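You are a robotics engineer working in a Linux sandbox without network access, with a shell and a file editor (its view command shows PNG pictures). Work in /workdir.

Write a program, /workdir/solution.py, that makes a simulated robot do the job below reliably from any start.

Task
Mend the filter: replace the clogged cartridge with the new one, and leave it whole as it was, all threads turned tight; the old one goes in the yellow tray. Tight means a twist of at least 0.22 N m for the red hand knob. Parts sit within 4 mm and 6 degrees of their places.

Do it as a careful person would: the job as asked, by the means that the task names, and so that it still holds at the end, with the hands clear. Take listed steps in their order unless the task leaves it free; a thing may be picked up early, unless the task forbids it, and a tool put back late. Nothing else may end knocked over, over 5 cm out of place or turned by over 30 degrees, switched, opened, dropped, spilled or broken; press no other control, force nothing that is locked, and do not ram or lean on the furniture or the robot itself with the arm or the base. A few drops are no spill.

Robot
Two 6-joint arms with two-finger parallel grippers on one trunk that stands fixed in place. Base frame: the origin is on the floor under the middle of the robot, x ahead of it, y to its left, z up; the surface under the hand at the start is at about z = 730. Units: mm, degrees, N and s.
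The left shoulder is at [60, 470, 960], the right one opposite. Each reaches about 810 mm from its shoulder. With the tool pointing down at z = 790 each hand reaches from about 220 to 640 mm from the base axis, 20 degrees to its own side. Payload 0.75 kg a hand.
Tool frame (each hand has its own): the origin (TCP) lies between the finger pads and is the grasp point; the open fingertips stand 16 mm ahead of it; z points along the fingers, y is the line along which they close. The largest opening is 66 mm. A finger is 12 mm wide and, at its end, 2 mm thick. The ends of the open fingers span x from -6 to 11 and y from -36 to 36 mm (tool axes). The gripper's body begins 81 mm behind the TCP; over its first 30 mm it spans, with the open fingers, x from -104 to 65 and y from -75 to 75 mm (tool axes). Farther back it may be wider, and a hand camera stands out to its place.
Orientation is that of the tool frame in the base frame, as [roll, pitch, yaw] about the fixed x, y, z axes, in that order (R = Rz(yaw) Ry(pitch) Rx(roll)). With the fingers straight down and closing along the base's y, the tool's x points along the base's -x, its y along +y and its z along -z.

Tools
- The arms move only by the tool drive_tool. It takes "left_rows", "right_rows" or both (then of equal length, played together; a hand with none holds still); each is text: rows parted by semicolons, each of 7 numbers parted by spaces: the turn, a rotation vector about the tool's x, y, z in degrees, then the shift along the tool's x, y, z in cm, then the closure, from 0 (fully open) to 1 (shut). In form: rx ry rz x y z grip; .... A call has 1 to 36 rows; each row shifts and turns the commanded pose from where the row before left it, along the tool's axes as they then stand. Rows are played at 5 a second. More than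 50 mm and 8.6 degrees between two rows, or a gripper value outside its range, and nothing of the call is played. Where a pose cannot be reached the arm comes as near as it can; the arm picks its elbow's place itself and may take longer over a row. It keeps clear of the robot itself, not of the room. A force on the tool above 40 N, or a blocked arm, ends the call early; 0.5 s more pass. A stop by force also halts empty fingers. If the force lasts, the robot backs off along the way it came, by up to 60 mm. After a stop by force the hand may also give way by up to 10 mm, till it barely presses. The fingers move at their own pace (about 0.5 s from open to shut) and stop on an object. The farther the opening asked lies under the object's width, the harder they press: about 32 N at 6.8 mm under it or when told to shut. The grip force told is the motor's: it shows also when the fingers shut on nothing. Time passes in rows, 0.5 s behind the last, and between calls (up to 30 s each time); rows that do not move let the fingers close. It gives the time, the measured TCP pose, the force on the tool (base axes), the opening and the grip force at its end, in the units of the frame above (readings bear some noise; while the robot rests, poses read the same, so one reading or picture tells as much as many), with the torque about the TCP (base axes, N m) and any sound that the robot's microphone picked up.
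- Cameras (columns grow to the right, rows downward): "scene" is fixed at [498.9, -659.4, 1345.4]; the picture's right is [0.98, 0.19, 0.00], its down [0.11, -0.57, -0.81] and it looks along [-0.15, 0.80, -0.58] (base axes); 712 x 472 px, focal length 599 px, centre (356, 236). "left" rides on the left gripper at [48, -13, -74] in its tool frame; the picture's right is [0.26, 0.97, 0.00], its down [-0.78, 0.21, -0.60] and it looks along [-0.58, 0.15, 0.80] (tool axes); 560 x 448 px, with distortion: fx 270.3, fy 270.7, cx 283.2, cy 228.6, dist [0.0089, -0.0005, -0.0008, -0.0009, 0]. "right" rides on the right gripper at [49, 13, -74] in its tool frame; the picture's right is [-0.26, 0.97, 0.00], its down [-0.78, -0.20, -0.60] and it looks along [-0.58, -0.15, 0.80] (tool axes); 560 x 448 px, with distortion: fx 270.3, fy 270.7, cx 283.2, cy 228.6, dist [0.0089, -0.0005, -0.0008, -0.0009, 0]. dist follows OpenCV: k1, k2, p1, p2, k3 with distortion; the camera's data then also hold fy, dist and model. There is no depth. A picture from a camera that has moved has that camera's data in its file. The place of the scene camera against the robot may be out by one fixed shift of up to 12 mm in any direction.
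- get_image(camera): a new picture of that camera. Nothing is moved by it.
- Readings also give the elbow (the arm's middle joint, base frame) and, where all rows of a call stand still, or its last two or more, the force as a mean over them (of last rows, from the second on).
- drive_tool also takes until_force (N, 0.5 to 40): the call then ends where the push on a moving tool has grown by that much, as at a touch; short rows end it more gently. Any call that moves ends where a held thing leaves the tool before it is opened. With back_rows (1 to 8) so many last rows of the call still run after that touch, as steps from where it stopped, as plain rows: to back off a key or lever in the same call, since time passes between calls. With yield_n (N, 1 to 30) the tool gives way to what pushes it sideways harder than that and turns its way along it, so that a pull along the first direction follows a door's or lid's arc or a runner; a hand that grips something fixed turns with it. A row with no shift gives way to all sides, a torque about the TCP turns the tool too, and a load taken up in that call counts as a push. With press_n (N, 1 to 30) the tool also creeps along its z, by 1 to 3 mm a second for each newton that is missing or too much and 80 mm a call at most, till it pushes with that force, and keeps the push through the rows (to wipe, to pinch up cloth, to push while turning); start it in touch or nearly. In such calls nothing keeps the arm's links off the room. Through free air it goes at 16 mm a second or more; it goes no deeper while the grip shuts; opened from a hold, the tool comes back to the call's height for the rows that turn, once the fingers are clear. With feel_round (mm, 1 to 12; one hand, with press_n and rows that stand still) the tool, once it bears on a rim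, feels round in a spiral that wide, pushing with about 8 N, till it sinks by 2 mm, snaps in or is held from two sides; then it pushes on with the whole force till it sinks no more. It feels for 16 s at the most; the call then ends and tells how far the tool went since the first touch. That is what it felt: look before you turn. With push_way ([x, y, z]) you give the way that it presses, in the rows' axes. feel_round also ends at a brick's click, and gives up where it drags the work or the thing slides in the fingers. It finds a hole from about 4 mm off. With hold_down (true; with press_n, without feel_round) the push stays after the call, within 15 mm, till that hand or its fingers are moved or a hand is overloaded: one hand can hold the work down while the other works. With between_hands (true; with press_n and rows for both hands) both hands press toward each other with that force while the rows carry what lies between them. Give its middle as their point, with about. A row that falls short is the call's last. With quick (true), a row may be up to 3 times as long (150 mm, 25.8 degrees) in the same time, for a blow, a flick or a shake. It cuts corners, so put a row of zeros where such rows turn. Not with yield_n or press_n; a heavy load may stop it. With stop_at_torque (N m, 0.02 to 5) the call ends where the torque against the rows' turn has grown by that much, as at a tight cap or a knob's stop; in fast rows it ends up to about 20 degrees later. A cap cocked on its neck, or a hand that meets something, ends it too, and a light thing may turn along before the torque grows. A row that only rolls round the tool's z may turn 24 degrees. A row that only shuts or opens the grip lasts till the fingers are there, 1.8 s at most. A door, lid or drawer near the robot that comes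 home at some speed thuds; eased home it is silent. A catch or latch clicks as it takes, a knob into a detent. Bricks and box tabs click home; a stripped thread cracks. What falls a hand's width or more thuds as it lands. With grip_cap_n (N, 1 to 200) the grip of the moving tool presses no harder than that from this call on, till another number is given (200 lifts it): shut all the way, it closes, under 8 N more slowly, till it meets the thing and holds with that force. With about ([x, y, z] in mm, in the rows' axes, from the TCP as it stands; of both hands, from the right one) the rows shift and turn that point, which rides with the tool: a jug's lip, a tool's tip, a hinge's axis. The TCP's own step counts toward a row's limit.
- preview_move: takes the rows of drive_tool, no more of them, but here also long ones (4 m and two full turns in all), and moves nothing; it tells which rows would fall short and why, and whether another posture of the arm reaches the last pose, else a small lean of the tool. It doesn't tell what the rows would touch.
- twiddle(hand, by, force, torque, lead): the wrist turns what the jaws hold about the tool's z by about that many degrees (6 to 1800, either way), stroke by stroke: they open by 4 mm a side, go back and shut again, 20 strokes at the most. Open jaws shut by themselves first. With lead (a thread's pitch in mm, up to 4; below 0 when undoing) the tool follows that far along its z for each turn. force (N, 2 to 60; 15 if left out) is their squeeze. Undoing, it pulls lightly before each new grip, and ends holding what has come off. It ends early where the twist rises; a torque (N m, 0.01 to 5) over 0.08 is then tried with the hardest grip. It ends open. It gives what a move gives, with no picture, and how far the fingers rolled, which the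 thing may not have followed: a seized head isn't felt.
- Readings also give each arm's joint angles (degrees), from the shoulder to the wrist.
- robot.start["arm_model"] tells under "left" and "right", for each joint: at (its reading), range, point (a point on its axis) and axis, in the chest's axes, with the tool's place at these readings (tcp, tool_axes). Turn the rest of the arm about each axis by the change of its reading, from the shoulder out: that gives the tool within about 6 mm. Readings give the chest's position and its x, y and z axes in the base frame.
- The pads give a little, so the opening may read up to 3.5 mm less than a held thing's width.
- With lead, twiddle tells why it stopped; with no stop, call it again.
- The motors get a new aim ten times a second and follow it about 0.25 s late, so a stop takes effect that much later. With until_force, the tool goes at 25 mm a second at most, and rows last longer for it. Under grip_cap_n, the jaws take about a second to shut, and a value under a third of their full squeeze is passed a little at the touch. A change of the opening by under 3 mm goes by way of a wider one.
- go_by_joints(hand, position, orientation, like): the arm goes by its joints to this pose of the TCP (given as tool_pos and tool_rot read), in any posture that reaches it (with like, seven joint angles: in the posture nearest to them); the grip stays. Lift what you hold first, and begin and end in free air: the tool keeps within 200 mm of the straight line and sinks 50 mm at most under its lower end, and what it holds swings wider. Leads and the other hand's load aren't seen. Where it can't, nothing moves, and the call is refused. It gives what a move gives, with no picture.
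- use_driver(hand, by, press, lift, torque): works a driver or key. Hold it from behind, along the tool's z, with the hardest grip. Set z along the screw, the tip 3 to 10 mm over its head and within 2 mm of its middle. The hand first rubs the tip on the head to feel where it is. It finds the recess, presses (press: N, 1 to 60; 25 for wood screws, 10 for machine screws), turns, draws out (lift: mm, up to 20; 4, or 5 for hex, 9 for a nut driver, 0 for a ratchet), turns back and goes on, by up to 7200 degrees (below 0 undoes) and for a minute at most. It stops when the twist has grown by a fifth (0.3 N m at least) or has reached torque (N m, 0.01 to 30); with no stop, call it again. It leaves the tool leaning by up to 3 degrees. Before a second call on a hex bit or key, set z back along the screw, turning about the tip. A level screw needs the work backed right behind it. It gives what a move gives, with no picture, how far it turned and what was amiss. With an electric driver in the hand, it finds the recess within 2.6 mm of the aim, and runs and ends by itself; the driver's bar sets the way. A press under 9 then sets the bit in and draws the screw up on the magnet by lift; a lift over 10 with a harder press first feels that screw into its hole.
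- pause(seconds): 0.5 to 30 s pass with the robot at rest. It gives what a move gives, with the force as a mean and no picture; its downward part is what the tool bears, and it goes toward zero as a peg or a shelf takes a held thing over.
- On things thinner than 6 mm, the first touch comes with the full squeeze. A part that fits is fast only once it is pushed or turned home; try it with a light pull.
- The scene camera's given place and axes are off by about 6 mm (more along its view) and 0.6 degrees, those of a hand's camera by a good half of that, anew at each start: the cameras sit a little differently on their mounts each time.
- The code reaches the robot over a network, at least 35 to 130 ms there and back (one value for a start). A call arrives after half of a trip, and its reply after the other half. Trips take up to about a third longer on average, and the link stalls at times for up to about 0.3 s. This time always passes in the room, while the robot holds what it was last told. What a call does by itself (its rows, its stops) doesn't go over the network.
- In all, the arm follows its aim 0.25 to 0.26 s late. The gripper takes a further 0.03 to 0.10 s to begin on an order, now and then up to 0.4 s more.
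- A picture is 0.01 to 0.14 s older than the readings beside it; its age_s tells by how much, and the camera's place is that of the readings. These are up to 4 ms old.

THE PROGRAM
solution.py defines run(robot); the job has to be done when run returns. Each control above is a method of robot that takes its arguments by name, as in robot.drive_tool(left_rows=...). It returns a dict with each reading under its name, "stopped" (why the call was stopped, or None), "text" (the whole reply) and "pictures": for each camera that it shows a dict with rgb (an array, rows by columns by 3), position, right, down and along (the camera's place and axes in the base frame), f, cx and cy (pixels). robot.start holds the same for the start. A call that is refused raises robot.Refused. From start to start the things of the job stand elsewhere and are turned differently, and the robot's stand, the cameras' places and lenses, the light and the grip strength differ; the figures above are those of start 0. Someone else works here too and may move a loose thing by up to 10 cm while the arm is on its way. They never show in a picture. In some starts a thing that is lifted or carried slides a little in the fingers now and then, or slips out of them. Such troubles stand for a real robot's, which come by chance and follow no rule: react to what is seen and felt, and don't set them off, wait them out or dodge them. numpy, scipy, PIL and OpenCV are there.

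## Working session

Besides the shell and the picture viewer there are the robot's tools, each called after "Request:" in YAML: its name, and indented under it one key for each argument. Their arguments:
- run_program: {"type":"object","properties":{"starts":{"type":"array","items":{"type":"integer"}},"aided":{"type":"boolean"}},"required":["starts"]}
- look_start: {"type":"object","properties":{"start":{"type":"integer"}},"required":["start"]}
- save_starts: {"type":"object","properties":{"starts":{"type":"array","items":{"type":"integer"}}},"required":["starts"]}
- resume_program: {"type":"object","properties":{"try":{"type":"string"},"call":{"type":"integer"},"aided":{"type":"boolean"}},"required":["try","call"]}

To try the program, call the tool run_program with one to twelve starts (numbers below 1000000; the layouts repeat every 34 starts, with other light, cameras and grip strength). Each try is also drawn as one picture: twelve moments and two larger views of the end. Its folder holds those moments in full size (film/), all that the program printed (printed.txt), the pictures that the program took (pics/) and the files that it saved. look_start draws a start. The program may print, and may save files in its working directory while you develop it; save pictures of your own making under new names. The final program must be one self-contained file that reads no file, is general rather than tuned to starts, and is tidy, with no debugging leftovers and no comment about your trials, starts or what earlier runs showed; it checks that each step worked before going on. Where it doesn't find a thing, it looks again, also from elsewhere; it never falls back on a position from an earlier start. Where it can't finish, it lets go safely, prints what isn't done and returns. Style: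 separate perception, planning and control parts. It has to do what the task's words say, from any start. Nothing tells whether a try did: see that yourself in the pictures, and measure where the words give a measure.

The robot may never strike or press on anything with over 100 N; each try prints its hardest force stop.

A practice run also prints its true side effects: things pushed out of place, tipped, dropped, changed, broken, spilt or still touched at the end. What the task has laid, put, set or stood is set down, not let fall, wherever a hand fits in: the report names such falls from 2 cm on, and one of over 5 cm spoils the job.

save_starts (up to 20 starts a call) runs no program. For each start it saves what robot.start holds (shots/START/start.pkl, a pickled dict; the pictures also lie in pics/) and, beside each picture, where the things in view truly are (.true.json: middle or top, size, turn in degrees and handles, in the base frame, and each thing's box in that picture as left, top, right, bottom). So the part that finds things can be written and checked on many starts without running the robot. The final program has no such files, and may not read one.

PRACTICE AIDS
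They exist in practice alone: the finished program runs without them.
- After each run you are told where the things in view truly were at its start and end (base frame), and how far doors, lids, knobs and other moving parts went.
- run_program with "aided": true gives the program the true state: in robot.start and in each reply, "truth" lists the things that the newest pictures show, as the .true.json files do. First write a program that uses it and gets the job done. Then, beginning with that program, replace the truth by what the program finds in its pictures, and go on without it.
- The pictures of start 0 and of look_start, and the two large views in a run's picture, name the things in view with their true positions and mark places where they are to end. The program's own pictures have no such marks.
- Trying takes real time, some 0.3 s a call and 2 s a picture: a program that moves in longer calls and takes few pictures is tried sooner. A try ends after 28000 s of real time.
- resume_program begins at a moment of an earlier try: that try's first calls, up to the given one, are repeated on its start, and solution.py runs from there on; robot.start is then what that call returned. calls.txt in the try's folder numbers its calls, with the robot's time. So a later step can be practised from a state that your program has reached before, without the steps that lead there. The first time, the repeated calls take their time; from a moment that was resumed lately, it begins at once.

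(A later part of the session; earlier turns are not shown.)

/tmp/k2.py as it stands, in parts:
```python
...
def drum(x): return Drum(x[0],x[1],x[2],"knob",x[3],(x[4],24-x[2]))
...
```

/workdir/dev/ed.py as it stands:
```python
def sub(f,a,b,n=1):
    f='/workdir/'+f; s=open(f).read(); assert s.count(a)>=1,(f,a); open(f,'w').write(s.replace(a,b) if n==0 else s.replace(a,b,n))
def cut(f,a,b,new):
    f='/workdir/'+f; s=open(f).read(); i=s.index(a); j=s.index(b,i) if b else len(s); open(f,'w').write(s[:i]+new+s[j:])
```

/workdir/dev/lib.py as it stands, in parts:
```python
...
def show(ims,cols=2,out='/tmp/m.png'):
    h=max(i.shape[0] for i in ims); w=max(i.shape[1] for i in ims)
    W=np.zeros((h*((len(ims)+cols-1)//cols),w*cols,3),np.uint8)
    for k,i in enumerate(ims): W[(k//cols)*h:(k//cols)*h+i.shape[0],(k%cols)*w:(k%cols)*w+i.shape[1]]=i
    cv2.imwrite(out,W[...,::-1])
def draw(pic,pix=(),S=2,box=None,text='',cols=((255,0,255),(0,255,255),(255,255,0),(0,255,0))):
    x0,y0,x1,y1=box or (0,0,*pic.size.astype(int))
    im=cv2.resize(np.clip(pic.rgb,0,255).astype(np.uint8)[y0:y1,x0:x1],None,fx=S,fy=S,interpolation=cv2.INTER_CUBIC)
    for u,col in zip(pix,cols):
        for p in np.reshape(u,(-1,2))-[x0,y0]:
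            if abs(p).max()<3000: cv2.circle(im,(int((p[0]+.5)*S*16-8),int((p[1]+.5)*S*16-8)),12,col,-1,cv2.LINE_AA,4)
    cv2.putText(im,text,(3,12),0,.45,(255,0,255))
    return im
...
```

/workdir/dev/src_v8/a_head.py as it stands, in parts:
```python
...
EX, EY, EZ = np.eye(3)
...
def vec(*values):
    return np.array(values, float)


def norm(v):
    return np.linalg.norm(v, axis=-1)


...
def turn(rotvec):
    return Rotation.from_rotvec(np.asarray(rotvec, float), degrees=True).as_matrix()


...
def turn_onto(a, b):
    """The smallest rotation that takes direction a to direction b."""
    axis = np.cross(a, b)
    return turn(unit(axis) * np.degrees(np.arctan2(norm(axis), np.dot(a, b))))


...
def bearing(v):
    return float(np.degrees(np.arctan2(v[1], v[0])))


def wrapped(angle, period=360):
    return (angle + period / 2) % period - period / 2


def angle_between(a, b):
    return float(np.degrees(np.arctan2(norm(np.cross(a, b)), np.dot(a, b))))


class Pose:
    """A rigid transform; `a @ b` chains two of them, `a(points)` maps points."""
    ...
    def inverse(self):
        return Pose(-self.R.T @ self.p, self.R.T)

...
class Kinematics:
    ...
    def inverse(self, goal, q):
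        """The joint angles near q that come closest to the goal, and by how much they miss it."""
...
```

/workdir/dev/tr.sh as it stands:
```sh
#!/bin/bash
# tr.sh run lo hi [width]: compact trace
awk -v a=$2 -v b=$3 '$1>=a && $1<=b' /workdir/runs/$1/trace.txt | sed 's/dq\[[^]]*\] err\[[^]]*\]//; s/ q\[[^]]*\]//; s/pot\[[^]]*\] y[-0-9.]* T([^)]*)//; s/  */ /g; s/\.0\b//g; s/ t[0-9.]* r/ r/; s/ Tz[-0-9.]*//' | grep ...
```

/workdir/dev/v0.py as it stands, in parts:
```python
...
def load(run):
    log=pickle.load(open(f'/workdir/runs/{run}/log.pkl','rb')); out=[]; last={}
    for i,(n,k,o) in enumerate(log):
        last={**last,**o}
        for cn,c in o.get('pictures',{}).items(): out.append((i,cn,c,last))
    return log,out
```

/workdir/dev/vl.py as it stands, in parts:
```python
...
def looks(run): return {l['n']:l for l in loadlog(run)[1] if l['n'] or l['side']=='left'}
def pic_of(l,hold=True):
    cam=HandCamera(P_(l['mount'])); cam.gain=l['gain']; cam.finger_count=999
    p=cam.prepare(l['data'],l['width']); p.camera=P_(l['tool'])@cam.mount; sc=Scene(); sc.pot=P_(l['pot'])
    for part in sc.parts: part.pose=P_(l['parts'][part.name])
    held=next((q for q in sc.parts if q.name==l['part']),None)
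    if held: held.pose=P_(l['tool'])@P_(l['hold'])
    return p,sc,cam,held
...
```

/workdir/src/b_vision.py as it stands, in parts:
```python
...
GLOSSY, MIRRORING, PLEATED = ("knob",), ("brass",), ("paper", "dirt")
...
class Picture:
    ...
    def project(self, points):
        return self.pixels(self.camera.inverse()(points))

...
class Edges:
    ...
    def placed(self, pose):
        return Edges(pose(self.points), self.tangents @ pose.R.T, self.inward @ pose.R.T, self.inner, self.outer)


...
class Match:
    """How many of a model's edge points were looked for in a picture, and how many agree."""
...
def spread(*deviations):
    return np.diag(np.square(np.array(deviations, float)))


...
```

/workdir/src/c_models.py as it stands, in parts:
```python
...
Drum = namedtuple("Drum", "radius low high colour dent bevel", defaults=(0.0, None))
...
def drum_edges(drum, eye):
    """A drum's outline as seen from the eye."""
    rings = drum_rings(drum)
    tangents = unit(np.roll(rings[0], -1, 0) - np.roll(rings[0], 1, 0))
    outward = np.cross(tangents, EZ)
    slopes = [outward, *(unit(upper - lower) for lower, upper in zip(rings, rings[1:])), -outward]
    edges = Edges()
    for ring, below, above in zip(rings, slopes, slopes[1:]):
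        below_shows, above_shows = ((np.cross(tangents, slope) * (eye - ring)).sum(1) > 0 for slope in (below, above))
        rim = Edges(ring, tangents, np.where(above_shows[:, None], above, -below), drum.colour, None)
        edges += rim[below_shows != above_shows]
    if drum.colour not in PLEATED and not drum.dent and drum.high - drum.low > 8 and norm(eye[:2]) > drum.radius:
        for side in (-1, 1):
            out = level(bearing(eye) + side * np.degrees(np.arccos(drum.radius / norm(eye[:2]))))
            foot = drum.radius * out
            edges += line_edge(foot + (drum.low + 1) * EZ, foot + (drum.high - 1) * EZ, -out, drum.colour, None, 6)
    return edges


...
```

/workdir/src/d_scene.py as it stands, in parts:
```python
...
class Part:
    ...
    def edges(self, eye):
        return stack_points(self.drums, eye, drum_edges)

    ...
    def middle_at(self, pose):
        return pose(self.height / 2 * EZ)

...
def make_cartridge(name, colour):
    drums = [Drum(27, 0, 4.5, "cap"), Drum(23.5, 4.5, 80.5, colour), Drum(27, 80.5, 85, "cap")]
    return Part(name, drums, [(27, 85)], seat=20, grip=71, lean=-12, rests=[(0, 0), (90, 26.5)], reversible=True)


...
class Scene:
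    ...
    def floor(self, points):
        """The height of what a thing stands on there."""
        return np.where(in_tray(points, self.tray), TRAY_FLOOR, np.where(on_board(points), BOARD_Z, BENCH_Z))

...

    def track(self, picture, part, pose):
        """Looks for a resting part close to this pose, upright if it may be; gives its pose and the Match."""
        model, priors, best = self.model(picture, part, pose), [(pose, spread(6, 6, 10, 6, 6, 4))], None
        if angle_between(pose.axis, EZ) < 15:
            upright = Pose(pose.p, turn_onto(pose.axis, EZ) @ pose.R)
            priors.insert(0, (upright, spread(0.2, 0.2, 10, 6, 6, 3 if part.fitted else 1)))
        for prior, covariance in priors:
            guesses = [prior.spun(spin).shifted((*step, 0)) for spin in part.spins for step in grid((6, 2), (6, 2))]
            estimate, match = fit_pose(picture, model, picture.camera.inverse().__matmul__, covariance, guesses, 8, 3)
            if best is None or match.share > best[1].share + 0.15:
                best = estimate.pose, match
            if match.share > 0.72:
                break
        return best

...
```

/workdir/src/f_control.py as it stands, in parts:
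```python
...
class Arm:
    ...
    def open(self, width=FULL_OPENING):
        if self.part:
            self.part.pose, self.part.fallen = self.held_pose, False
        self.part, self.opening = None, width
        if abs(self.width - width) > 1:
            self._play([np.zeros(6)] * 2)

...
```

View /tmp/m.png

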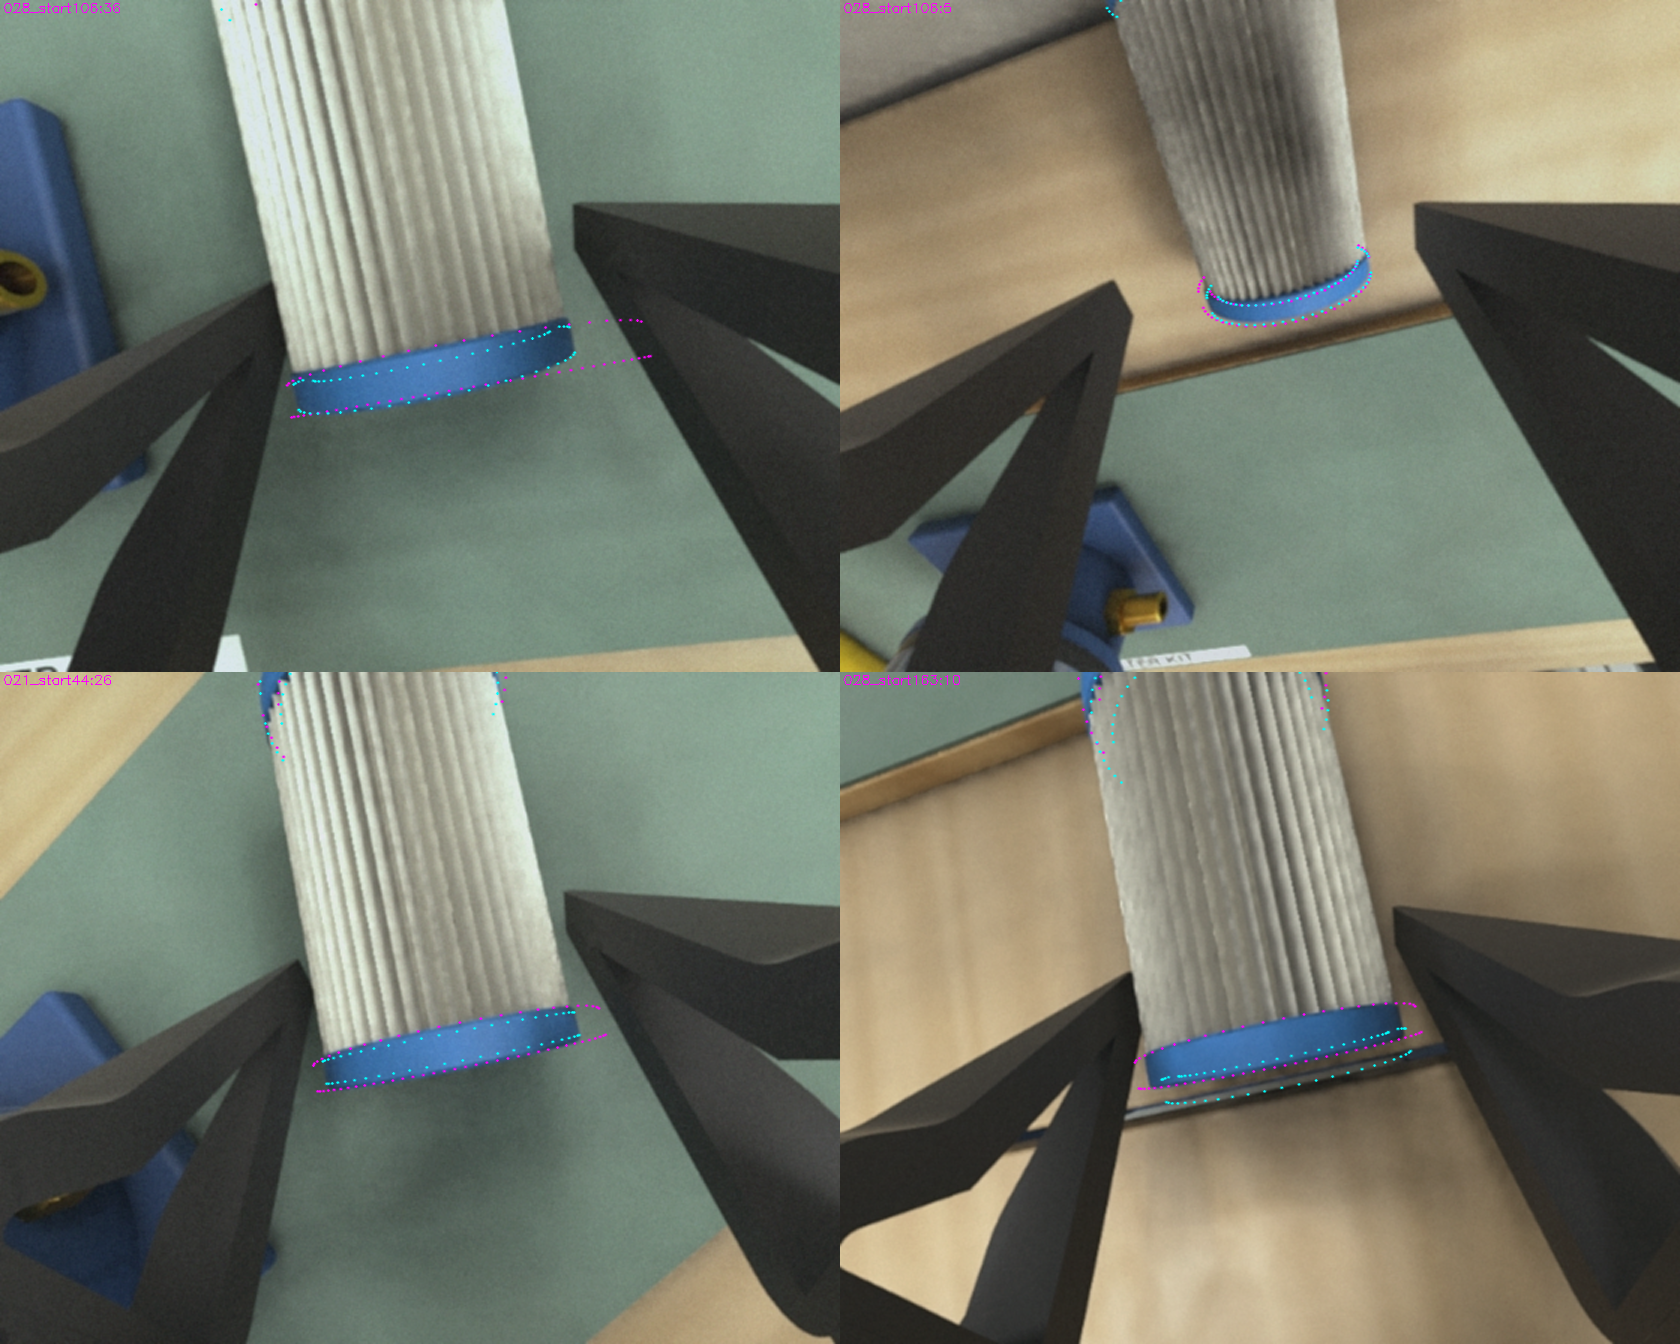

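```bash
cd /workdir && rm -rf dev/src_v9 && cp -r src dev/src_v9 && cat > dev/ly4.py <<'EOF'
import sys,re,os; __name__='x'
exec(open('/workdir/dev/vl.py').read())
TRUE = {"old cartridge": "clogged cartridge", "new cartridge": "new cartridge", "hood": "filter hood", "knob": "red hand knob"}
D=pickle.load(open('/tmp/lying.pkl','rb'))
S=[]
for r,n,name,l in D:
    t=l['truth'].get(TRUE[name])
    if 'cart' in name and t and abs(t['tilt']-90)<3 and r[:3]!='019':
        p,sc,cam,held=pic_of(l); T=vec(*t['centre'])-l['P']
        if norm(p.camera.p-T)<200: S.append((p,sc,name,t,T))
print(len(S))
for th,pr in eval(sys.argv[1]):
    rows=[]
    for p,sc,name,t,T in S:
        part=next(q for q in sc.parts if q.name==name); col=part.drums[1].colour
        part.drums=[Drum(27,0,th,'cap'),Drum(pr,th,85-th,col),Drum(27,85-th,85,'cap')]
        pose,m=sc.track(p,part,part.pose); tilt=angle_between(pose.axis,EZ)
        rows.append([*(part.middle_at(pose)-T),tilt-90,wrapped(bearing(pose.axis)-t['yaw']+90,180),m.count,m.share,norm(p.camera.p-T)<110])
    v=np.array(rows)
    for c in (0,1):
        w=v[v[:,-1]==c]; print(th,pr,'close' if c else 'hover','mean',w[:,:7].mean(0),'sd',w[:,:5].std(0),'max',abs(w[:,:5]).max(0),'min',w[:,5:7].min(0))
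EOF
python3 - <<'EOF'
exec(open('/workdir/dev/ed.py').read())
sub('src/c_models.py','''    if drum.colour not in PLEATED and not drum.dent and drum.high - drum.low > 8 and norm(eye[:2]) > drum.radius:''','''    if drum.colour not in PLEATED and not drum.dent and norm(eye[:2]) > drum.radius:''')
EOF
python3 dev/ly4.py "[(4.5,23.5),(5.5,23.5),(6,23.5),(6.5,23.5),(6,25),(6,26)]"
```

```text
85
4.5 23.5 hover mean [-0.42 -0.3  -0.79 -0.22 -0.1  87.29  0.92] sd [1.45 1.32 1.36 1.61 1.1 ] max [7.69 6.5  5.15 4.85 4.74] min [52.   0.7]
4.5 23.5 close mean [ 0.1  -0.27  0.98 -1.33 -0.09 44.27  0.74] sd [2.47 2.07 2.82 2.41 1.5 ] max [6.14 7.89 8.54 8.05 5.05] min [23.    0.51]
5.5 23.5 hover mean [-0.43 -0.3  -0.69 -0.57 -0.09 93.49  0.98] sd [1.42 1.33 1.19 1.23 1.06] max [7.67 6.6  4.56 4.5  4.57] min [47.   0.7]
5.5 23.5 close mean [-0.13 -0.16  1.21 -0.19 -0.23 45.03  0.77] sd [2.11 1.88 2.7  1.63 1.14] max [5.52 5.96 8.5  4.36 2.89] min [27.    0.49]
6 23.5 hover mean [-0.43 -0.29 -0.66 -0.57 -0.09 97.13  1.01] sd [1.41 1.33 1.15 1.11 1.05] max [7.66 6.61 4.42 4.55 4.49] min [45.    0.73]
6 23.5 close mean [-0.34 -0.01  0.55 -0.44 -0.11 52.53  0.86] sd [1.92 1.37 2.27 1.83 0.5 ] max [5.88 3.98 5.2  6.37 1.45] min [24.    0.52]
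6.5 23.5 hover mean [-0.52 -0.28 -0.62 -0.46 -0.13 95.11  0.98] sd [1.39 1.33 1.21 1.24 1.07] max [7.64 6.61 4.2  4.6  4.42] min [40.    0.75]
6.5 23.5 close mean [-0.57  0.   -0.01 -0.17 -0.01 54.83  0.87] sd [2.14 1.25 2.11 2.33 0.44] max [ 7.11  3.22  7.22 10.27  1.04] min [23.    0.51]
6 25 hover mean [ -0.43  -0.3   -0.71  -0.59  -0.09 103.69   1.14] sd [1.42 1.33 1.24 1.19 1.05] max [7.67 6.6  4.59 4.57 4.47] min [52.    0.81]
6 25 close mean [-0.02 -0.13  1.06 -0.87  0.01 51.73  0.93] sd [1.99 1.47 2.58 1.61 1.13] max [5.4  3.98 6.62 4.22 4.13] min [30.    0.65]
6 26 hover mean [-0.43 -0.3  -0.92 -0.38 -0.08 94.18  1.14] sd [1.41 1.33 1.22 1.24 1.06] max [7.58 6.6  4.67 4.33 4.54] min [40.    0.83]
6 26 close mean [-0.16 -0.1   0.53 -0.42 -0.12 50.63  0.99] sd [1.86 1.46 2.69 1.27 0.93] max [5.78 3.98 7.84 3.8  4.14] min [31.    0.69]
```

```bash
cd /workdir && python3 - <<'EOF'
exec(open('/workdir/dev/ed.py').read())
sub('src/d_scene.py','''Drum(27, 0, 4.5, "cap"), Drum(23.5, 4.5, 80.5, colour), Drum(27, 80.5, 85, "cap")''','''Drum(27, 0, 6, "cap"), Drum(24.5, 6, 79, colour), Drum(27, 79, 85, "cap")''')
cut('src/d_scene.py','    def track(self, picture, part, pose):','        for prior, covariance in priors:','''    def at_rest(self, part, pose):
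        """The pose close to this one in which the part stands upright or lies on the floor, or None."""
        tilt = angle_between(pose.axis, EZ)
        if tilt < 15:
            return Pose(pose.p, turn_onto(pose.axis, EZ) @ pose.R)
        floors = self.floor(pose(np.outer((0, part.height), EZ)))
        for rest, height in part.rests:
            if abs(tilt - rest) < 15 and abs(pose.p[2] - floors[0] - height) < 15:
                axis = turn(bearing(pose.axis) * EZ) @ turn(rest * EY) @ EZ + np.diff(floors) / part.height * EZ
                return Pose((*pose.p[:2], floors[0] + height), turn_onto(pose.axis, axis) @ pose.R)
        return None

    def track(self, picture, part, pose):
        """Looks for a part close to this pose, at rest if it may be; gives its pose and the Match."""
        model, best = self.model(picture, part, pose), None
        priors = [(self.at_rest(part, pose), spread(0.2, 0.2, 10, 6, 6, 3 if part.fitted else 1)),
                  (pose, spread(6, 6, 10, 6, 6, 4))]
''')
sub('src/d_scene.py','        for prior, covariance in priors:\n','        for prior, covariance in filter(all, priors):\n')
sub('src/d_scene.py','filter(all, priors)','[entry for entry in priors if entry[0]]')
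EOF
python3 dev/ly4.py "[(6,23.5),(6,24.5),(6,25.5)]"; python3 dev/ly2.py knob,hood > /tmp/k_new.txt; mv src src_new; cp -r dev/src_v9 src; python3 dev/ly2.py knob,hood > /tmp/k_old.txt; rm -rf src; mv src_new src; paste -d'\n' /tmp/k_old.txt /tmp/k_new.txt | awk 'NR%2{a=$0;next}{if(a!=$0){print a; print "   ->", substr($0,index($0,"now"))}}' | cut -c1-130
```

```text
85
6 23.5 hover mean [-0.46 -0.26 -0.72 -0.21 -0.11 94.53  0.99] sd [1.43 1.36 0.99 0.86 1.09] max [7.66 6.61 3.92 4.55 4.49] min [45.    0.67]
6 23.5 close mean [-0.47  0.11  0.32 -0.11 -0.09 52.8   0.87] sd [1.62 1.34 1.35 0.34 0.59] max [4.32 3.98 5.18 1.4  1.75] min [26.    0.57]
6 24.5 hover mean [-0.47 -0.28 -0.76 -0.21 -0.11 98.85  1.07] sd [1.43 1.36 1.05 0.86 1.1 ] max [7.66 6.61 4.22 4.54 4.48] min [48.    0.68]
6 24.5 close mean [-0.38  0.11  0.34 -0.19 -0.21 53.43  0.93] sd [1.58 1.39 1.38 0.71 0.54] max [4.15 4.02 5.18 3.8  1.44] min [29.    0.66]
6 25.5 hover mean [-0.5  -0.27 -0.84 -0.17 -0.11 95.82  1.13] sd [1.41 1.37 1.06 0.83 1.09] max [7.67 6.63 4.32 4.57 4.5 ] min [51.    0.77]
6 25.5 close mean [-0.22  0.07  0.4  -0.19 -0.06 52.23  0.99] sd [1.63 1.39 1.29 0.71 0.79] max [3.9  3.98 5.18 3.8  3.05] min [32.    0.69]
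019_start37 237 knob 1 d123 prior [1. 1. 0.] 86 now [ 2.  1. -1.] tilt 90 90 dh 1 z 760.0
   -> now [ 2.  1. -1.] tilt 90 90 dh -1 z 760.0
024_start43 78 knob 1 d144 prior [-4.  1.  6.] 170 now [-1.  0. -1.] tilt 178 180 dh -39 z 754.0
   -> now [-0.  0. -1.] tilt 180 180 dh -48 z 754.0
024_start43 80 knob 1 d 98 prior [-1.  0. -1.] 178 now [-0.  1.  0.] tilt 178 180 dh 21 z 754.0
   -> now [-0.  1.  1.] tilt 180 180 dh -55 z 754.0
024_start43 91 knob 1 d146 prior [-0.  1.  0.] 179 now [-0.  0. -0.] tilt 180 180 dh -21 z 754.0
   -> now [-0.  0. -0.] tilt 180 180 dh -30 z 754.0
024_start43 94 knob 1 d143 prior [-0.  0. -0.] 180 now [ 0. -0. -2.] tilt 180 180 dh 62 z 754.0
   -> now [ 0. -0. -2.] tilt 180 180 dh -83 z 754.0
024_start43 96 knob 1 d 94 prior [ 0. -0. -2.] 180 now [ 0.  0. -0.] tilt 180 180 dh -9 z 754.0
   -> now [ 0.  0. -0.] tilt 180 180 dh -8 z 754.0
024_start43 105 knob 1 d116 prior [ 4. -1. -1.] 89 now [1. 2. 1.] tilt 88 90 dh 2 z 760.0
   -> now [1. 2. 2.] tilt 90 90 dh 1 z 760.0
024_start43 107 knob 1 d139 prior [1. 2. 1.] 88 now [-0.  0. -2.] tilt 85 90 dh 0 z 760.0
   -> now [-0.  0. -1.] tilt 90 90 dh 1 z 760.0
024_start43 109 knob 1 d 90 prior [-0.  0. -2.] 85 now [-1.  0.  3.] tilt 83 90 dh -1 z 760.0
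   -> now [-0.  1.  1.] tilt 90 90 dh 0 z 760.0
028_start152 157 knob 1 d146 prior [-1.  0.  4.] 177 now [-0.  1. -1.] tilt 179 180 dh 9 z 754.0
   -> now [-0.  1. -1.] tilt 180 180 dh -9 z 754.0
028_start152 159 knob 1 d 93 prior [-0.  1. -1.] 179 now [-0.  1. -0.] tilt 179 180 dh 30 z 754.0
   -> now [-0.  1. -0.] tilt 180 180 dh 16 z 754.0
028_start152 168 knob 1 d144 prior [-1.  1.  0.] 179 now [-0.  1. -2.] tilt 179 180 dh 71 z 754.0
   -> now [-0.  1. -2.] tilt 180 180 dh -82 z 754.0
028_start152 171 knob 1 d140 prior [-0.  1. -2.] 179 now [-1.  0. -1.] tilt 180 180 dh 88 z 754.0
   -> now [-1.  0. -1.] tilt 180 180 dh -75 z 754.0
028_start152 173 knob 1 d 91 prior [-1.  0. -1.] 180 now [-1.  0. -1.] tilt 180 180 dh -33 z 754.0
   -> now [-1.  0. -1.] tilt 180 180 dh -24 z 754.0
028_start152 181 knob 1 d144 prior [-1.  0.  0.] 180 now [-0.  0. -1.] tilt 180 180 dh -54 z 754.0
   -> now [-0.  0. -1.] tilt 180 180 dh -50 z 754.0
028_start152 183 knob 1 d142 prior [-0.  0. -1.] 180 now [-0.  0. -2.] tilt 180 180 dh -63 z 754.0
   -> now [-0.  0. -2.] tilt 180 180 dh -57 z 754.0
028_start152 185 knob 1 d 94 prior [-0.  0. -2.] 180 now [-0. -0. -1.] tilt 180 180 dh -48 z 754.0
   -> now [-0. -0. -1.] tilt 180 180 dh -46 z 754.0
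028_start152 194 knob 1 d111 prior [ 0. -1. -2.] 90 now [0. 0. 1.] tilt 88 90 dh 1 z 760.0
   -> now [0. 1. 1.] tilt 90 90 dh 1 z 760.0
028_start152 196 knob 1 d139 prior [0. 0. 1.] 88 now [-0. -0. -3.] tilt 86 90 dh 0 z 760.0
   -> now [-1. -0.  0.] tilt 90 90 dh 0 z 760.0
028_start152 198 knob 1 d 89 prior [-0. -0. -3.] 85 now [-1. -0.  0.] tilt 85 90 dh -1 z 760.0
   -> now [-1.  0.  1.] tilt 90 90 dh 0 z 760.0
028_start153 222 knob 1 d150 prior [ 1. -0. -2.] 178 now [-0. -0. -1.] tilt 161 180 dh 22 z 754.0
   -> now [ 1. -0. -2.] tilt 178 180 dh 44 z 754.0
028_start153 242 knob 1 d155 prior [ 0.  0. -1.] 180 now [ 0.  0. -1.] tilt 180 180 dh 46 z 754.0
   -> now [ 0.  0. -1.] tilt 180 180 dh 51 z 754.0
028_start153 244 knob 1 d103 prior [ 0.  0. -1.] 180 now [ 0.  0. -1.] tilt 179 180 dh -83 z 754.0
   -> now [ 0.  0. -1.] tilt 180 180 dh -82 z 754.0
028_start153 253 knob 1 d118 prior [-5. -0. -1.] 90 now [-1.  2. -0.] tilt 88 90 dh 1 z 760.0
   -> now [ 0. -0.  1.] tilt 90 90 dh 0 z 760.0
028_start153 259 knob 1 d145 prior [ 0. -1.  0.] 90 now [-1.  0.  3.] tilt 83 90 dh 0 z 760.0
   -> now [-0. -0.  1.] tilt 90 90 dh 0 z 760.0
028_start153 262 knob 1 d103 prior [-1.  0.  3.] 83 now [-0. -0.  2.] tilt 83 90 dh 0 z 760.0
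   -> now [-0. -0.  1.] tilt 90 90 dh -1 z 760.0
028_start163 84 knob 1 d144 prior [ 1. -1.  0.] 178 now [-0. -1.  3.] tilt 177 180 dh 28 z 742.0
   -> now [ 0. -1.  3.] tilt 180 180 dh 28 z 742.0
028_start163 86 knob 1 d100 prior [-0. -1.  3.] 177 now [ 0. -2.  1.] tilt 177 180 dh -41 z 742.0
   -> now [ 0. -2.  0.] tilt 180 180 dh 50 z 742.0
028_start163 96 knob 1 d154 prior [-0.  0.  0.] 179 now [ 0.  0. -1.] tilt 179 180 dh -8 z 754.0
   -> now [ 0.  0. -1.] tilt 180 180 dh -6 z 754.0
028_start163 99 knob 1 d145 prior [ 0.  0. -1.] 177 now [ 0.  0. -1.] tilt 180 180 dh 46 z 754.0
   -> now [ 0.  0. -1.] tilt 180 180 dh 56 z 754.0
028_start163 101 knob 1 d 97 prior [ 0.  0. -1.] 180 now [ 0.  0. -1.] tilt 180 180 dh -67 z 754.0
   -> now [ 0.  0. -1.] tilt 180 180 dh -73 z 754.0
028_start163 112 knob 1 d120 prior [-1.  3. -1.] 89 now [1. 2. 1.] tilt 89 90 dh 0 z 760.0
   -> now [2. 4. 3.] tilt 90 90 dh 0 z 760.0
028_start163 114 knob 1 d143 prior [1. 2. 1.] 89 now [ 1.  2. -0.] tilt 86 90 dh -1 z 760.0
   -> now [1. 2. 2.] tilt 90 90 dh 0 z 760.0
028_start163 116 knob 1 d 93 prior [1. 2. 1.] 84 now [0. 2. 3.] tilt 83 90 dh 0 z 760.0
   -> now [1. 2. 2.] tilt 90 90 dh 0 z 760.0
knob 53 ok 1.0 rms [ 0.84  0.89  1.43  5.67 39.14] max [ 2.99  2.25  3.34 19.64 88.42]
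   -> knob 53 ok 0.9811320754716981 rms [ 0.87  0.98  1.28  4.35 41.08] max [ 2.99  3.82  3.33 19.64 83.48]
```

```bash
cd /workdir && grep "knob 0" /tmp/k_new.txt /tmp/k_old.txt; grep hood /tmp/k_new.txt | head; sed -n 1,60p dev/ev2.py
```

```text
/tmp/k_new.txt:028_start153 222 knob 0 d150 prior [ 1. -0. -2.] 178 now [ 1. -0. -2.] tilt 178 180 dh 44 z 754.0
019_start36 482 hood 1 d639 prior [ 114. -616.   16.] 79 now [ 120. -617.   16.] tilt 80 180 dh -30 z 769.0
019_start36 490 hood 1 d638 prior [ 120. -617.   16.] 80 now [ 114. -617.   16.] tilt 80 180 dh -30 z 769.0
019_start36 526 hood 1 d637 prior [ 114. -618.   15.] 81 now [ 118. -616.   16.] tilt 79 180 dh -30 z 769.0
019_start36 534 hood 1 d638 prior [ 118. -616.   16.] 79 now [ 112. -617.   16.] tilt 80 180 dh -30 z 769.0
019_start36 543 hood 1 d639 prior [ 112. -617.   16.] 80 now [ 108. -617.   16.] tilt 80 180 dh -30 z 769.0
019_start36 551 hood 1 d640 prior [ 108. -617.   16.] 80 now [ 112. -617.   16.] tilt 80 180 dh -30 z 769.0
019_start36 559 hood 1 d639 prior [ 112. -617.   16.] 80 now [ 108. -617.   16.] tilt 80 180 dh -30 z 769.0
019_start36 567 hood 1 d638 prior [ 108. -617.   16.] 80 now [ 112. -617.   16.] tilt 80 180 dh -30 z 769.0
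019_start36 575 hood 1 d639 prior [ 112. -617.   16.] 80 now [ 112. -617.   16.] tilt 80 180 dh -30 z 769.0
019_start36 583 hood 1 d640 prior [ 112. -617.   16.] 80 now [ 114. -617.   16.] tilt 80 180 dh -30 z 769.0
import sys; A=sys.argv[1:]; __name__='x'
exec(open('/workdir/dev/vl.py').read())
import os,collections
TRUE = {"old cartridge": "clogged cartridge", "new cartridge": "new cartridge", "hood": "filter hood", "knob": "red hand knob"}
S=collections.defaultdict(list); rng=np.random.default_rng(0)
for run in sorted(os.path.basename(os.path.dirname(f)) for a in A for f in glob.glob(f'/workdir/runs/{a}*/log.pkl')):
    for n,l in looks(run).items():
        if not l['located'] or l['P'] is None or l['part']: continue
        p,sc,cam,held=pic_of(l)
        for q in sc.parts:
            t=l['truth'].get(TRUE[q.name])
            if not t or q.pose is None: continue
            T=vec(*t['centre'])-l['P']
            if norm(q.middle-T)>12 or norm((P_(l['tool']).p-T)[:2])>45: continue
            top=max((x for x in sc.parts if x.pose is not None and norm((x.middle-T)[:2])<10),key=lambda x:x.middle[2],default=None)
            if top is not q: continue
            q.fitted=sc.over_stud(q.pose)
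            pose,m=sc.track(p,q,q.pose); S[q.name,'true',t['tilt']>5].append((m.share,m.count,run[9:],n))
            if q.name!='knob' or rng.random()<.2:
              for k in range(2):
                pose,m=sc.track(p,q,q.pose.shifted(level(rng.uniform(0,360))*rng.uniform(20,50)))
                if norm(pose.p-q.pose.p)>8: S[q.name,'false',t['tilt']>5].append((-m.share,m.count,run[9:],n))
for k,v in sorted(S.items()): print(k,len(v),[f"{abs(a):.2f}/{b}@{r}:{n}" for a,b,r,n in sorted(v)[:6]])
```

```bash
cd /workdir && dev/tr.sh 028_start153 195 290 170
```

```text
195 r r7 p[ -2.3 -1.1 872.6] F[1.1 2.8 6.7] w38.2 held[ -0.6 -0.1 796.4][-0.4 -0.3] 
196 r r2 p[ -2.6 -0.9 871.8] F[0.6 1.2 2.7] w66 tilt[9.8 6.7] 
197 r r7 p[ -2.1 -3. 910.1] F[2.2 4.6 0.7] w66 tilt[10.1 6.8] 
198 look r 1 b130/133 pl16/16 
198 follow hood True [ -0.8 0.2 835. ] tilt0 T(0 0 834 y-101 t0)
198 stud [ 0.2 0. 742. ] play [ 1.1 -0.2 -0. ]
198 == screw_on_knob
198 == pick right knob 
199 r r15 p[ -60.6 -118.9 799.7] F[-2.3 -3.2 -1.5] w66 tilt[0.2 0.3] 
200 look r 1 b64/64 pl27/27 
200 follow knob True [ -60.5 -119.6 753.4] tilt0 T(-60 -120 754 y138 t0)
201 r r9 p[ -60.9 -119.2 762.3] F[-2.3 -2.6 0.1] w66 tilt[-0.1 0.2] 
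202 look r 1 b41/42 pl21/24 
202 follow knob True [ -60.7 -119.5 753.5] tilt0 T(-60 -120 754 y138 t0)
203 r r3 p[ -59. -117.4 763.7] F[-2.7 -3.1 0.4] w36.8 tilt[0.1 0.4] 
203 == lift_off right
204 r r8 p[ -57.2 -115.5 794.7] F[-1. 0.3 -1.9] w36.8 held[ -59.2 -115.7 772.4][-0.2 -0.5] 
204 == start_thread right
204 == bring_over_stud right
204 DROP knob 10 16
205 r r16 p[ 1.8 0.5 917.5] F[3.8 5.6 0.1] w25.1 tilt[2.4 2.7] 
205 !!! screw on the knob: the knob slipped out of the fingers
205 == recover
206 r r1 p[ 2.1 0.2 917.2] F[ 0. -1.9 -0.8] w25.1 tilt[2.4 2.6] 
207 r r2 p[ 2.1 0.4 922.5] F[ -6. -10.2 -2.7] w66 tilt[2.5 2.9] 
208 r r8 p[ -5.1 -10. 957.9] F[5.9 9.2 3.2] w66 tilt[2.5 2.6] 
209 look r 1 b176/177 pl28/29 
209 find_pot True [ 0.2 -0.3 742. ] y-0.5 T(1 0 813 y-90 t0)
209 follow knob False False T(-23 -104 754 y-154 t180)
209 find_pot True [ 0.2 -0.3 742. ] y-0.5 T(1 0 813 y-90 t0)
209 follow knob False False T(-23 -104 754 y-154 t180)
209 find knob False [ 0.5 -0.4 907.2] tilt3 y-35 T(-23 -104 754 y-154 t180)
209 == search knob 
209 sightings knob T(-23 -104 754 y-154 t180)
210 r r27 p[ -87.3 -113. 1069.1] F[ 0. -0.2 -1. ] w66 tilt[10.2 17.5] 
211 look r 1 b204/232 pl62/66 
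211 sightings knob [ -22. -103. 752.]t176 [ -22. -103. 752.]t176 [ -22. -103. 763.]t151 T(-23 -104 754 y-154 t180)
212 r r11 p[-108.4 -210.2 925.5] F[1.2 2.2 1.3] w66 tilt[10. 17.3] 
213 look r 1 b163/178 pl65/65 
213 sightings knob [ -23. -104. 754.]t176 [ -23. -104. 754.]t176 [ -27. -110. 762.]t149 T(-23 -104 754 y-154 t180)
213 confirm knob True [ -22.9 -104.4 754.6] tilt178 T(-23 -104 754 y-154 t180)
213 == screw_on_knob
213 == pass_on knob right
213 == pick right knob 
214 r r25 p[ -20.7 -110.3 806.1] F[ 2.7 3.1 -2.7] w66 tilt[-4.3 35. ] 
215 look r 1 b73/80 pl46/51 
215 follow knob False False T(-23 -104 754 y-154 t180)
215 find knob False [ -22.9 -104.4 754.6] tilt178 y-172 T(-23 -104 754 y-154 t180)
215 == search knob 
215 sightings knob T(-23 -104 754 y-154 t180)
216 r r22 p[-151.6 -160.8 914.8] F[-1.4 -2.3 0.8] w66 tilt[17.6 9.5] 
217 look r 1 b197/205 pl39/40 
217 sightings knob [ -22. -103. 753.]t178 [ -22. -103. 753.]t178 [ -25. -105. 758.]t175 T(-23 -104 754 y-154 t180)
218 r r10 p[-92.7 -83.9 958.2] F[-1.2 -1.5 -1.8] w66 tilt[-0.2 -0.3] 
219 look r 1 b186/187 pl61/65 
219 sightings knob [ -21. -104. 750.]t179 [ -21. -104. 750.]t179 [ -25. -103. 762.]t174 T(-23 -104 754 y-154 t180)
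219 confirm knob True [ -21.8 -104.2 752. ] tilt178 T(-23 -104 754 y-154 t180)
219 == pass_on knob right
219 == pick right knob 
220 r r2 p[-93.9 -83.9 958.8] F[ 0.7 1.2 -1.3] w46.9 tilt[-0.1 -0.3] 
221 r r18 p[ -19.1 -105.5 804.4] F[-0.1 0.4 -1.1] w46.9 tilt[-7.4 37.2] 
222 look r 1 b80/93 pl46/50 
222 follow knob True [ -23.2 -104.2 752.7] tilt162 T(-23 -104 754 y-154 t180)
222 == pass_on knob right
222 == pick right knob 
223 r r8 p[ -17.1 -107.9 806.5] F[0.1 0.4 0.1] w46.9 tilt[-18.3 29.7] 
224 look r 1 b57/81 pl44/50 
224 follow knob True [ -22.9 -104.5 753.3] tilt161 T(-23 -104 754 y-154 t180)
225 r r10 p[ -21.3 -108.2 758.8] F[-2.3 -2.1 -0.8] w46.9 tilt[-17.6 31.5] 
226 look r 1 b44/52 pl33/33 
226 follow knob True [ -22.6 -104.3 752.9] tilt165 T(-23 -104 754 y-154 t180)
227 r r4 p[ -16.7 -108.6 759.3] F[5.3 2.5 0.7] w46.9 tilt[-17.7 26.6] 
228 r r4 p[ -19.2 -110.1 759.7] F[-0.4 -1.1 -0.7] w46.9 tilt[-18.5 26.3] 
229 r r3 p[ -19.1 -109.9 759.8] F[0.9 0.3 0. ] w37.5 tilt[-18.4 26.3] 
229 == lift_off right
230 r r8 p[ -20.8 -110.3 784.9] F[ 0.6 -0.3 -1.4] w37.5 held[ -21.8 -106.6 789.5][-12.3 8.9] 
230 == put right [ -40. -140. 766.]
231 r r8 p[ -38.5 -143.9 798.6] F[-0.7 -0.4 -1.4] w37.5 held[ -40.2 -139.5 802.3][0.3 0.4] 
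232 look r 1 b61/96 pl24/27 hold[ 6.3 -1.4 3.6] lean-151,2.1 mid[ -41.7 -138.7 790.5] T(-40 -139 792 y-155 t165)
232 == set_down right [ -40. -140. 766.]
233 r r7 p[ -34.5 -144.9 799.6] F[ 2.2 1. -0.5] w37.5 held[ -38.4 -138.6 805.4][0.3 0. ] 
234 r r9 p[ -35.3 -146.4 758.2] F[-3.7 -2.8 9.5] w37 held[ -39.1 -140.2 764.1][-0.1 0.3] 
235 r r2 p[ -37.2 -146.9 756.9] F[-4.4 -3.6 8.6] w65.1 tilt[-11.8 25.6] 
236 r r8 p[ -35.4 -146.8 809.8] F[ 1.3 1.2 -0.3] w66 tilt[-11.7 25.8] 
237 look r 1 b58/62 pl32/33 
237 follow knob True [ -37. -140.8 754.5] tilt160 T(-38 -141 754 y-156 t180)
237 == pass_on knob right
237 == pick right knob 
239 r r49 p[ -43.3 -138.6 809.7] F[ 0.1 0.4 -0.4] w66 tilt[37.3 3.1] 
240 look r 1 b57/67 pl28/28 
240 follow knob True [ -37.9 -140.6 753. ] tilt180 T(-38 -141 754 y-156 t180)
240 == pass_on knob right
240 == pick right knob 
241 r r7 p[ -42.9 -139.3 811.1] F[1.9 2.4 0.2] w66 tilt[36.5 -5.8] 
242 look r 1 b69/87 pl22/22 
242 follow knob True [ -37.6 -140.7 753. ] tilt180 T(-38 -141 754 y-156 t180)
243 r r10 p[ -44.4 -137.8 758. ] F[ 0.4 1.7 -1.8] w66 tilt[36.3 -5.9] 
244 look r 1 b30/34 pl24/26 
244 follow knob True [ -38. -140.7 753.4] tilt179 T(-38 -141 754 y-156 t180)
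245 r r3 p[ -44.2 -137.6 758.2] F[0. 0.4 0.5] w35.4 tilt[36.4 -5.9] 
245 == lift_off right
246 r r8 p[ -43.9 -139.4 786.3] F[ 0.5 -0.2 -1.6] w35.4 held[ -37.3 -140.5 793.5][-0.4 0.4] 
246 == put right [ -74. -150.4 758.5]
247 r r29 p[ -73.8 -142.3 803. ] F[2.7 1.5 0. ] w35.2 held[ -70.3 -148.6 796.3][-28.3 49.8] 
248 look r 1 b42/49 pl51/51 hold[ 5.6 -0.1 3.7] lean-146.8,0.6 mid[ -78.7 -132.3 796.5] T(-78 -135 797 y-162 t98)
248 == set_down right [ -74. -150.4 758.5]
249 r r7 p[ -80. -146.6 802.5] F[-2.9 -1.6 -0.9] w35.2 held[ -77.6 -150.6 795.8][-28.7 49.6] 
250 r r9 p[ -75.8 -144.8 767. ] F[-10.3 -8.8 16.7] w35.2 held[ -73.4 -148.7 760.2][-28.7 49.6] 
251 r r2 p[ -75. -145.3 760.4] F[-4.7 -2.9 2.8] w66 tilt[-23.8 41.7] 
252 r r8 p[ -74.3 -144.5 813.1] F[ 0.4 -1.3 -0.1] w66 tilt[-23.6 41.8] 
253 look r 1 b128/165 pl49/50 
253 follow knob True [ -74.6 -136. 759.7] tilt88 T(-74 -138 760 y-150 t90)
253 == pass_on knob right
253 == pick right knob 
254 r r28 p[ -74.6 -127.4 811.8] F[ 1.4 2.8 -0.7] w66 tilt[ 19.1 -30.3] 
255 look r 1 b82/83 pl26/26 
255 follow knob False False T(-74 -138 760 y-150 t90)
255 find knob False [ -74.6 -136. 759.7] tilt88 y34 T(-74 -138 760 y-150 t90)
255 == search knob 
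255 sightings knob [ -74. -139. 759.]t85 [ -74. -139. 761.]t84 [ -73. -140. 766.]t102 T(-74 -138 760 y-150 t90)
256 r r17 p[-162.3 -250.3 932. ] F[ 0.6 0.1 -0.1] w66 tilt[10.7 17.6] 
257 look r 1 b176/202 pl67/67 
257 sightings knob [ -75. -140. 762.]t89 [ -77. -143. 765.]t92 [ -73. -138. 759.]t90 T(-74 -138 760 y-150 t90)
257 confirm knob True [ -73.6 -139. 760.2] tilt90 T(-74 -138 760 y-150 t90)
257 == pass_on knob right
257 == pick right knob 
258 r r17 p[ -74.6 -140.1 806.1] F[-0.9 -0.6 -0.5] w66 tilt[ 17.2 -32.8] 
259 look r 1 b79/79 pl19/19 
259 follow knob True [ -74.7 -137.7 762.7] tilt83 T(-74 -138 760 y-150 t90)
260 r r7 p[ -75.9 -135.5 803.5] F[ 0.3 -0.8 -1.3] w66 tilt[ 15. -27.1] 
261 r r9 p[ -76.3 -133. 763.9] F[ 0.5 -0.9 -0.5] w66 tilt[ 15.6 -26.8] 
262 look r 1 b36/39 pl14/16 
262 follow knob True [ -74.4 -138.2 762.1] tilt83 T(-74 -138 760 y-150 t90)
263 r r4 p[ -75.7 -136.4 766.1] F[2.2 1.3 0.1] w66 tilt[ 15.5 -27.6] 
264 r r4 p[ -76.3 -135.4 762.2] F[ 0.1 -1.8 -1.7] w66 tilt[ 15.2 -26.7] 
265 r r3 p[ -76.1 -135.2 762.6] F[-1. -2.4 0.3] w36.8 tilt[ 15.2 -26.7] 
265 == lift_off right
266 r r8 p[ -75.4 -135.3 788.9] F[ 2.3 5.6 -1.5] w36.8 held[ -67.7 -148.6 786.7][-28.3 49.2] 
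266 == put right [ -30. -120. 742.]
267 r r23 p[ -29.8 -118.9 794. ] F[-0.7 -0.7 -1.9] w36.8 held[ -29.7 -118.7 778.4][-0.3 -0.4] 
268 look r 1 b131/132 pl36/45 hold[ 0.3 0.5 -0.4] lean-49.8,1.4 mid[ -30.6 -116.9 792. ] T(-30 -116 791 y-111 t7)
268 == set_down right [ -30. -120. 742.]
269 r r9 p[ -27.8 -116.2 759.3] F[-7.3 -5.8 10.3] w36.8 held[ -28.1 -116.4 744.4][-0.5 -1. ] 
270 r r2 p[ -27.5 -115.4 759.6] F[-3.7 -2.7 7.2] w65.5 tilt[ 1.2 44.4] 
271 r r7 p[ -25.1 -116.7 797.8] F[ 0.6 0.1 -1.1] w65.8 tilt[ 1.3 44.5] 
272 look r 1 b104/113 pl49/64 
272 follow knob True [ -28.7 -118.1 754.7] tilt0 T(-28 -117 754 y-110 t0)
272 == pass_on knob right
272 == pick right knob 
274 r r40 p[ -28.7 -118. 797.8] F[-0.6 -0.3 -2. ] w65.8 tilt[0.8 9.9] 
275 look r 1 b83/89 pl17/21 
275 follow knob True [ -28.1 -118.5 754.4] tilt0 T(-28 -117 754 y-110 t0)
276 r r8 p[ -26.3 -120.4 763.7] F[-0.9 -1.4 -0.6] w65.8 tilt[ 0.6 10. ] 
277 look r 1 b62/67 pl5/16 
277 follow knob True [ -28. -117.7 754.1] tilt0 T(-28 -117 754 y-110 t0)
278 r r4 p[ -28. -117.7 764.1] F[-1.9 -1.4 -0.3] w65.8 tilt[-0.1 10.1] 
279 r r3 p[ -27.8 -117.6 764.3] F[-1.2 -2.2 -0.5] w36.8 tilt[ 0.1 10.1] 
279 == lift_off right
280 r r8 p[ -27.3 -117. 794.9] F[ 4.3 4.6 -0.5] w36.8 held[ -27.4 -117. 772.7][ 0.3 -0.3] 
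280 == put right [ -60. -120. 742.]
281 r r4 p[ -61.8 -120.3 796.2] F[ 0.9 0.2 -2.1] w36.8 held[ -61.9 -120.6 774.1][0.1 0.3] 
282 look r 1 b74/85 pl8/8 hold[ 0. -0.2 0. ] lean10.5,0 mid[ -62.4 -120.3 785.8] T(-62 -120 786 y-112 t1)
282 == set_down right [ -60. -120. 742.]
283 r r9 p[ -59.9 -120.6 763.9] F[-5. -6.4 15.2] w36.8 held[ -60.1 -120.7 741.5][0.1 0.3] 
284 r r2 p[ -60.1 -121.9 757.5] F[-3.4 -3.1 5.7] w65.8 tilt[ 0.4 10. ] 
285 r r7 p[ -58.1 -119.7 796.3] F[ 0.5 -0.3 0.1] w66 tilt[ 0.5 10.3] 
286 look r 1 b92/94 pl10/11 
286 follow knob True [ -59.9 -120.5 754.1] tilt0 T(-60 -120 754 y-112 t0)
286 !!! screw on the knob: the knob could not be picked up
286 == recover
287 r r1 p[ -58.1 -120.7 796.3] F[ 0.6 0. -0.1] w66 tilt[ 0.6 10.1] 
288 r r7 p[ -57.5 -121.5 836.5] F[-3.5 -2.8 -1.3] w66 tilt[0.3 9.8] 
289 look r 1 b106/107 pl13/19 
289 find_pot False [ 0.8 -0.1 742. ] y-0.8 T(1 0 813 y-90 t0)
289 follow knob True [ -60.1 -120.4 753.9] tilt0 T(-60 -120 754 y-112 t0)
289 == screw_on_knob
289 == pick right knob 
290 r r7 p[ -59.4 -120.5 795.1] F[ 1.6 2.8 -1.1] w66 tilt[ 0.2 -0. ] 
```

```bash
cd /workdir && cat > dev/ly5.py <<'EOF'
import sys,re,os; __name__='x'
exec(open('/workdir/dev/vl.py').read())
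TRUE = {"old cartridge": "clogged cartridge", "new cartridge": "new cartridge", "hood": "filter hood", "knob": "red hand knob"}
ims=[];C={}
name=sys.argv[1]
for a in sys.argv[2:]:
    r,n=a.split(':'); C[r]=C.get(r) or looks(r); l=C[r][int(n)]
    p,sc,cam,held=pic_of(l); part=next(q for q in sc.parts if q.name==name); t=l['truth'][TRUE[name]]; T=vec(*t['centre'])-l['P']
    pose,m=sc.track(p,part,part.pose); eye=p.camera.p
    pts=[p.project(part.edges(q.inverse()(eye)).placed(q).points) for q in (pose,)]
    c=p.project(T); h=int(270*part.radius*1.6/norm(eye-T)); x0,y0=np.clip(c.astype(int)-h,0,None)
    im=draw(p,pts,S=420/(2*h),box=(x0,y0,x0+2*h,y0+2*h),text=f'{a} {m.count}/{m.tried}'); ims.append(im)
show(ims,4)
EOF
python3 dev/ly5.py knob 028_start153:215 028_start153:222 028_start153:237 028_start153:255
```

```text
(no output)
```

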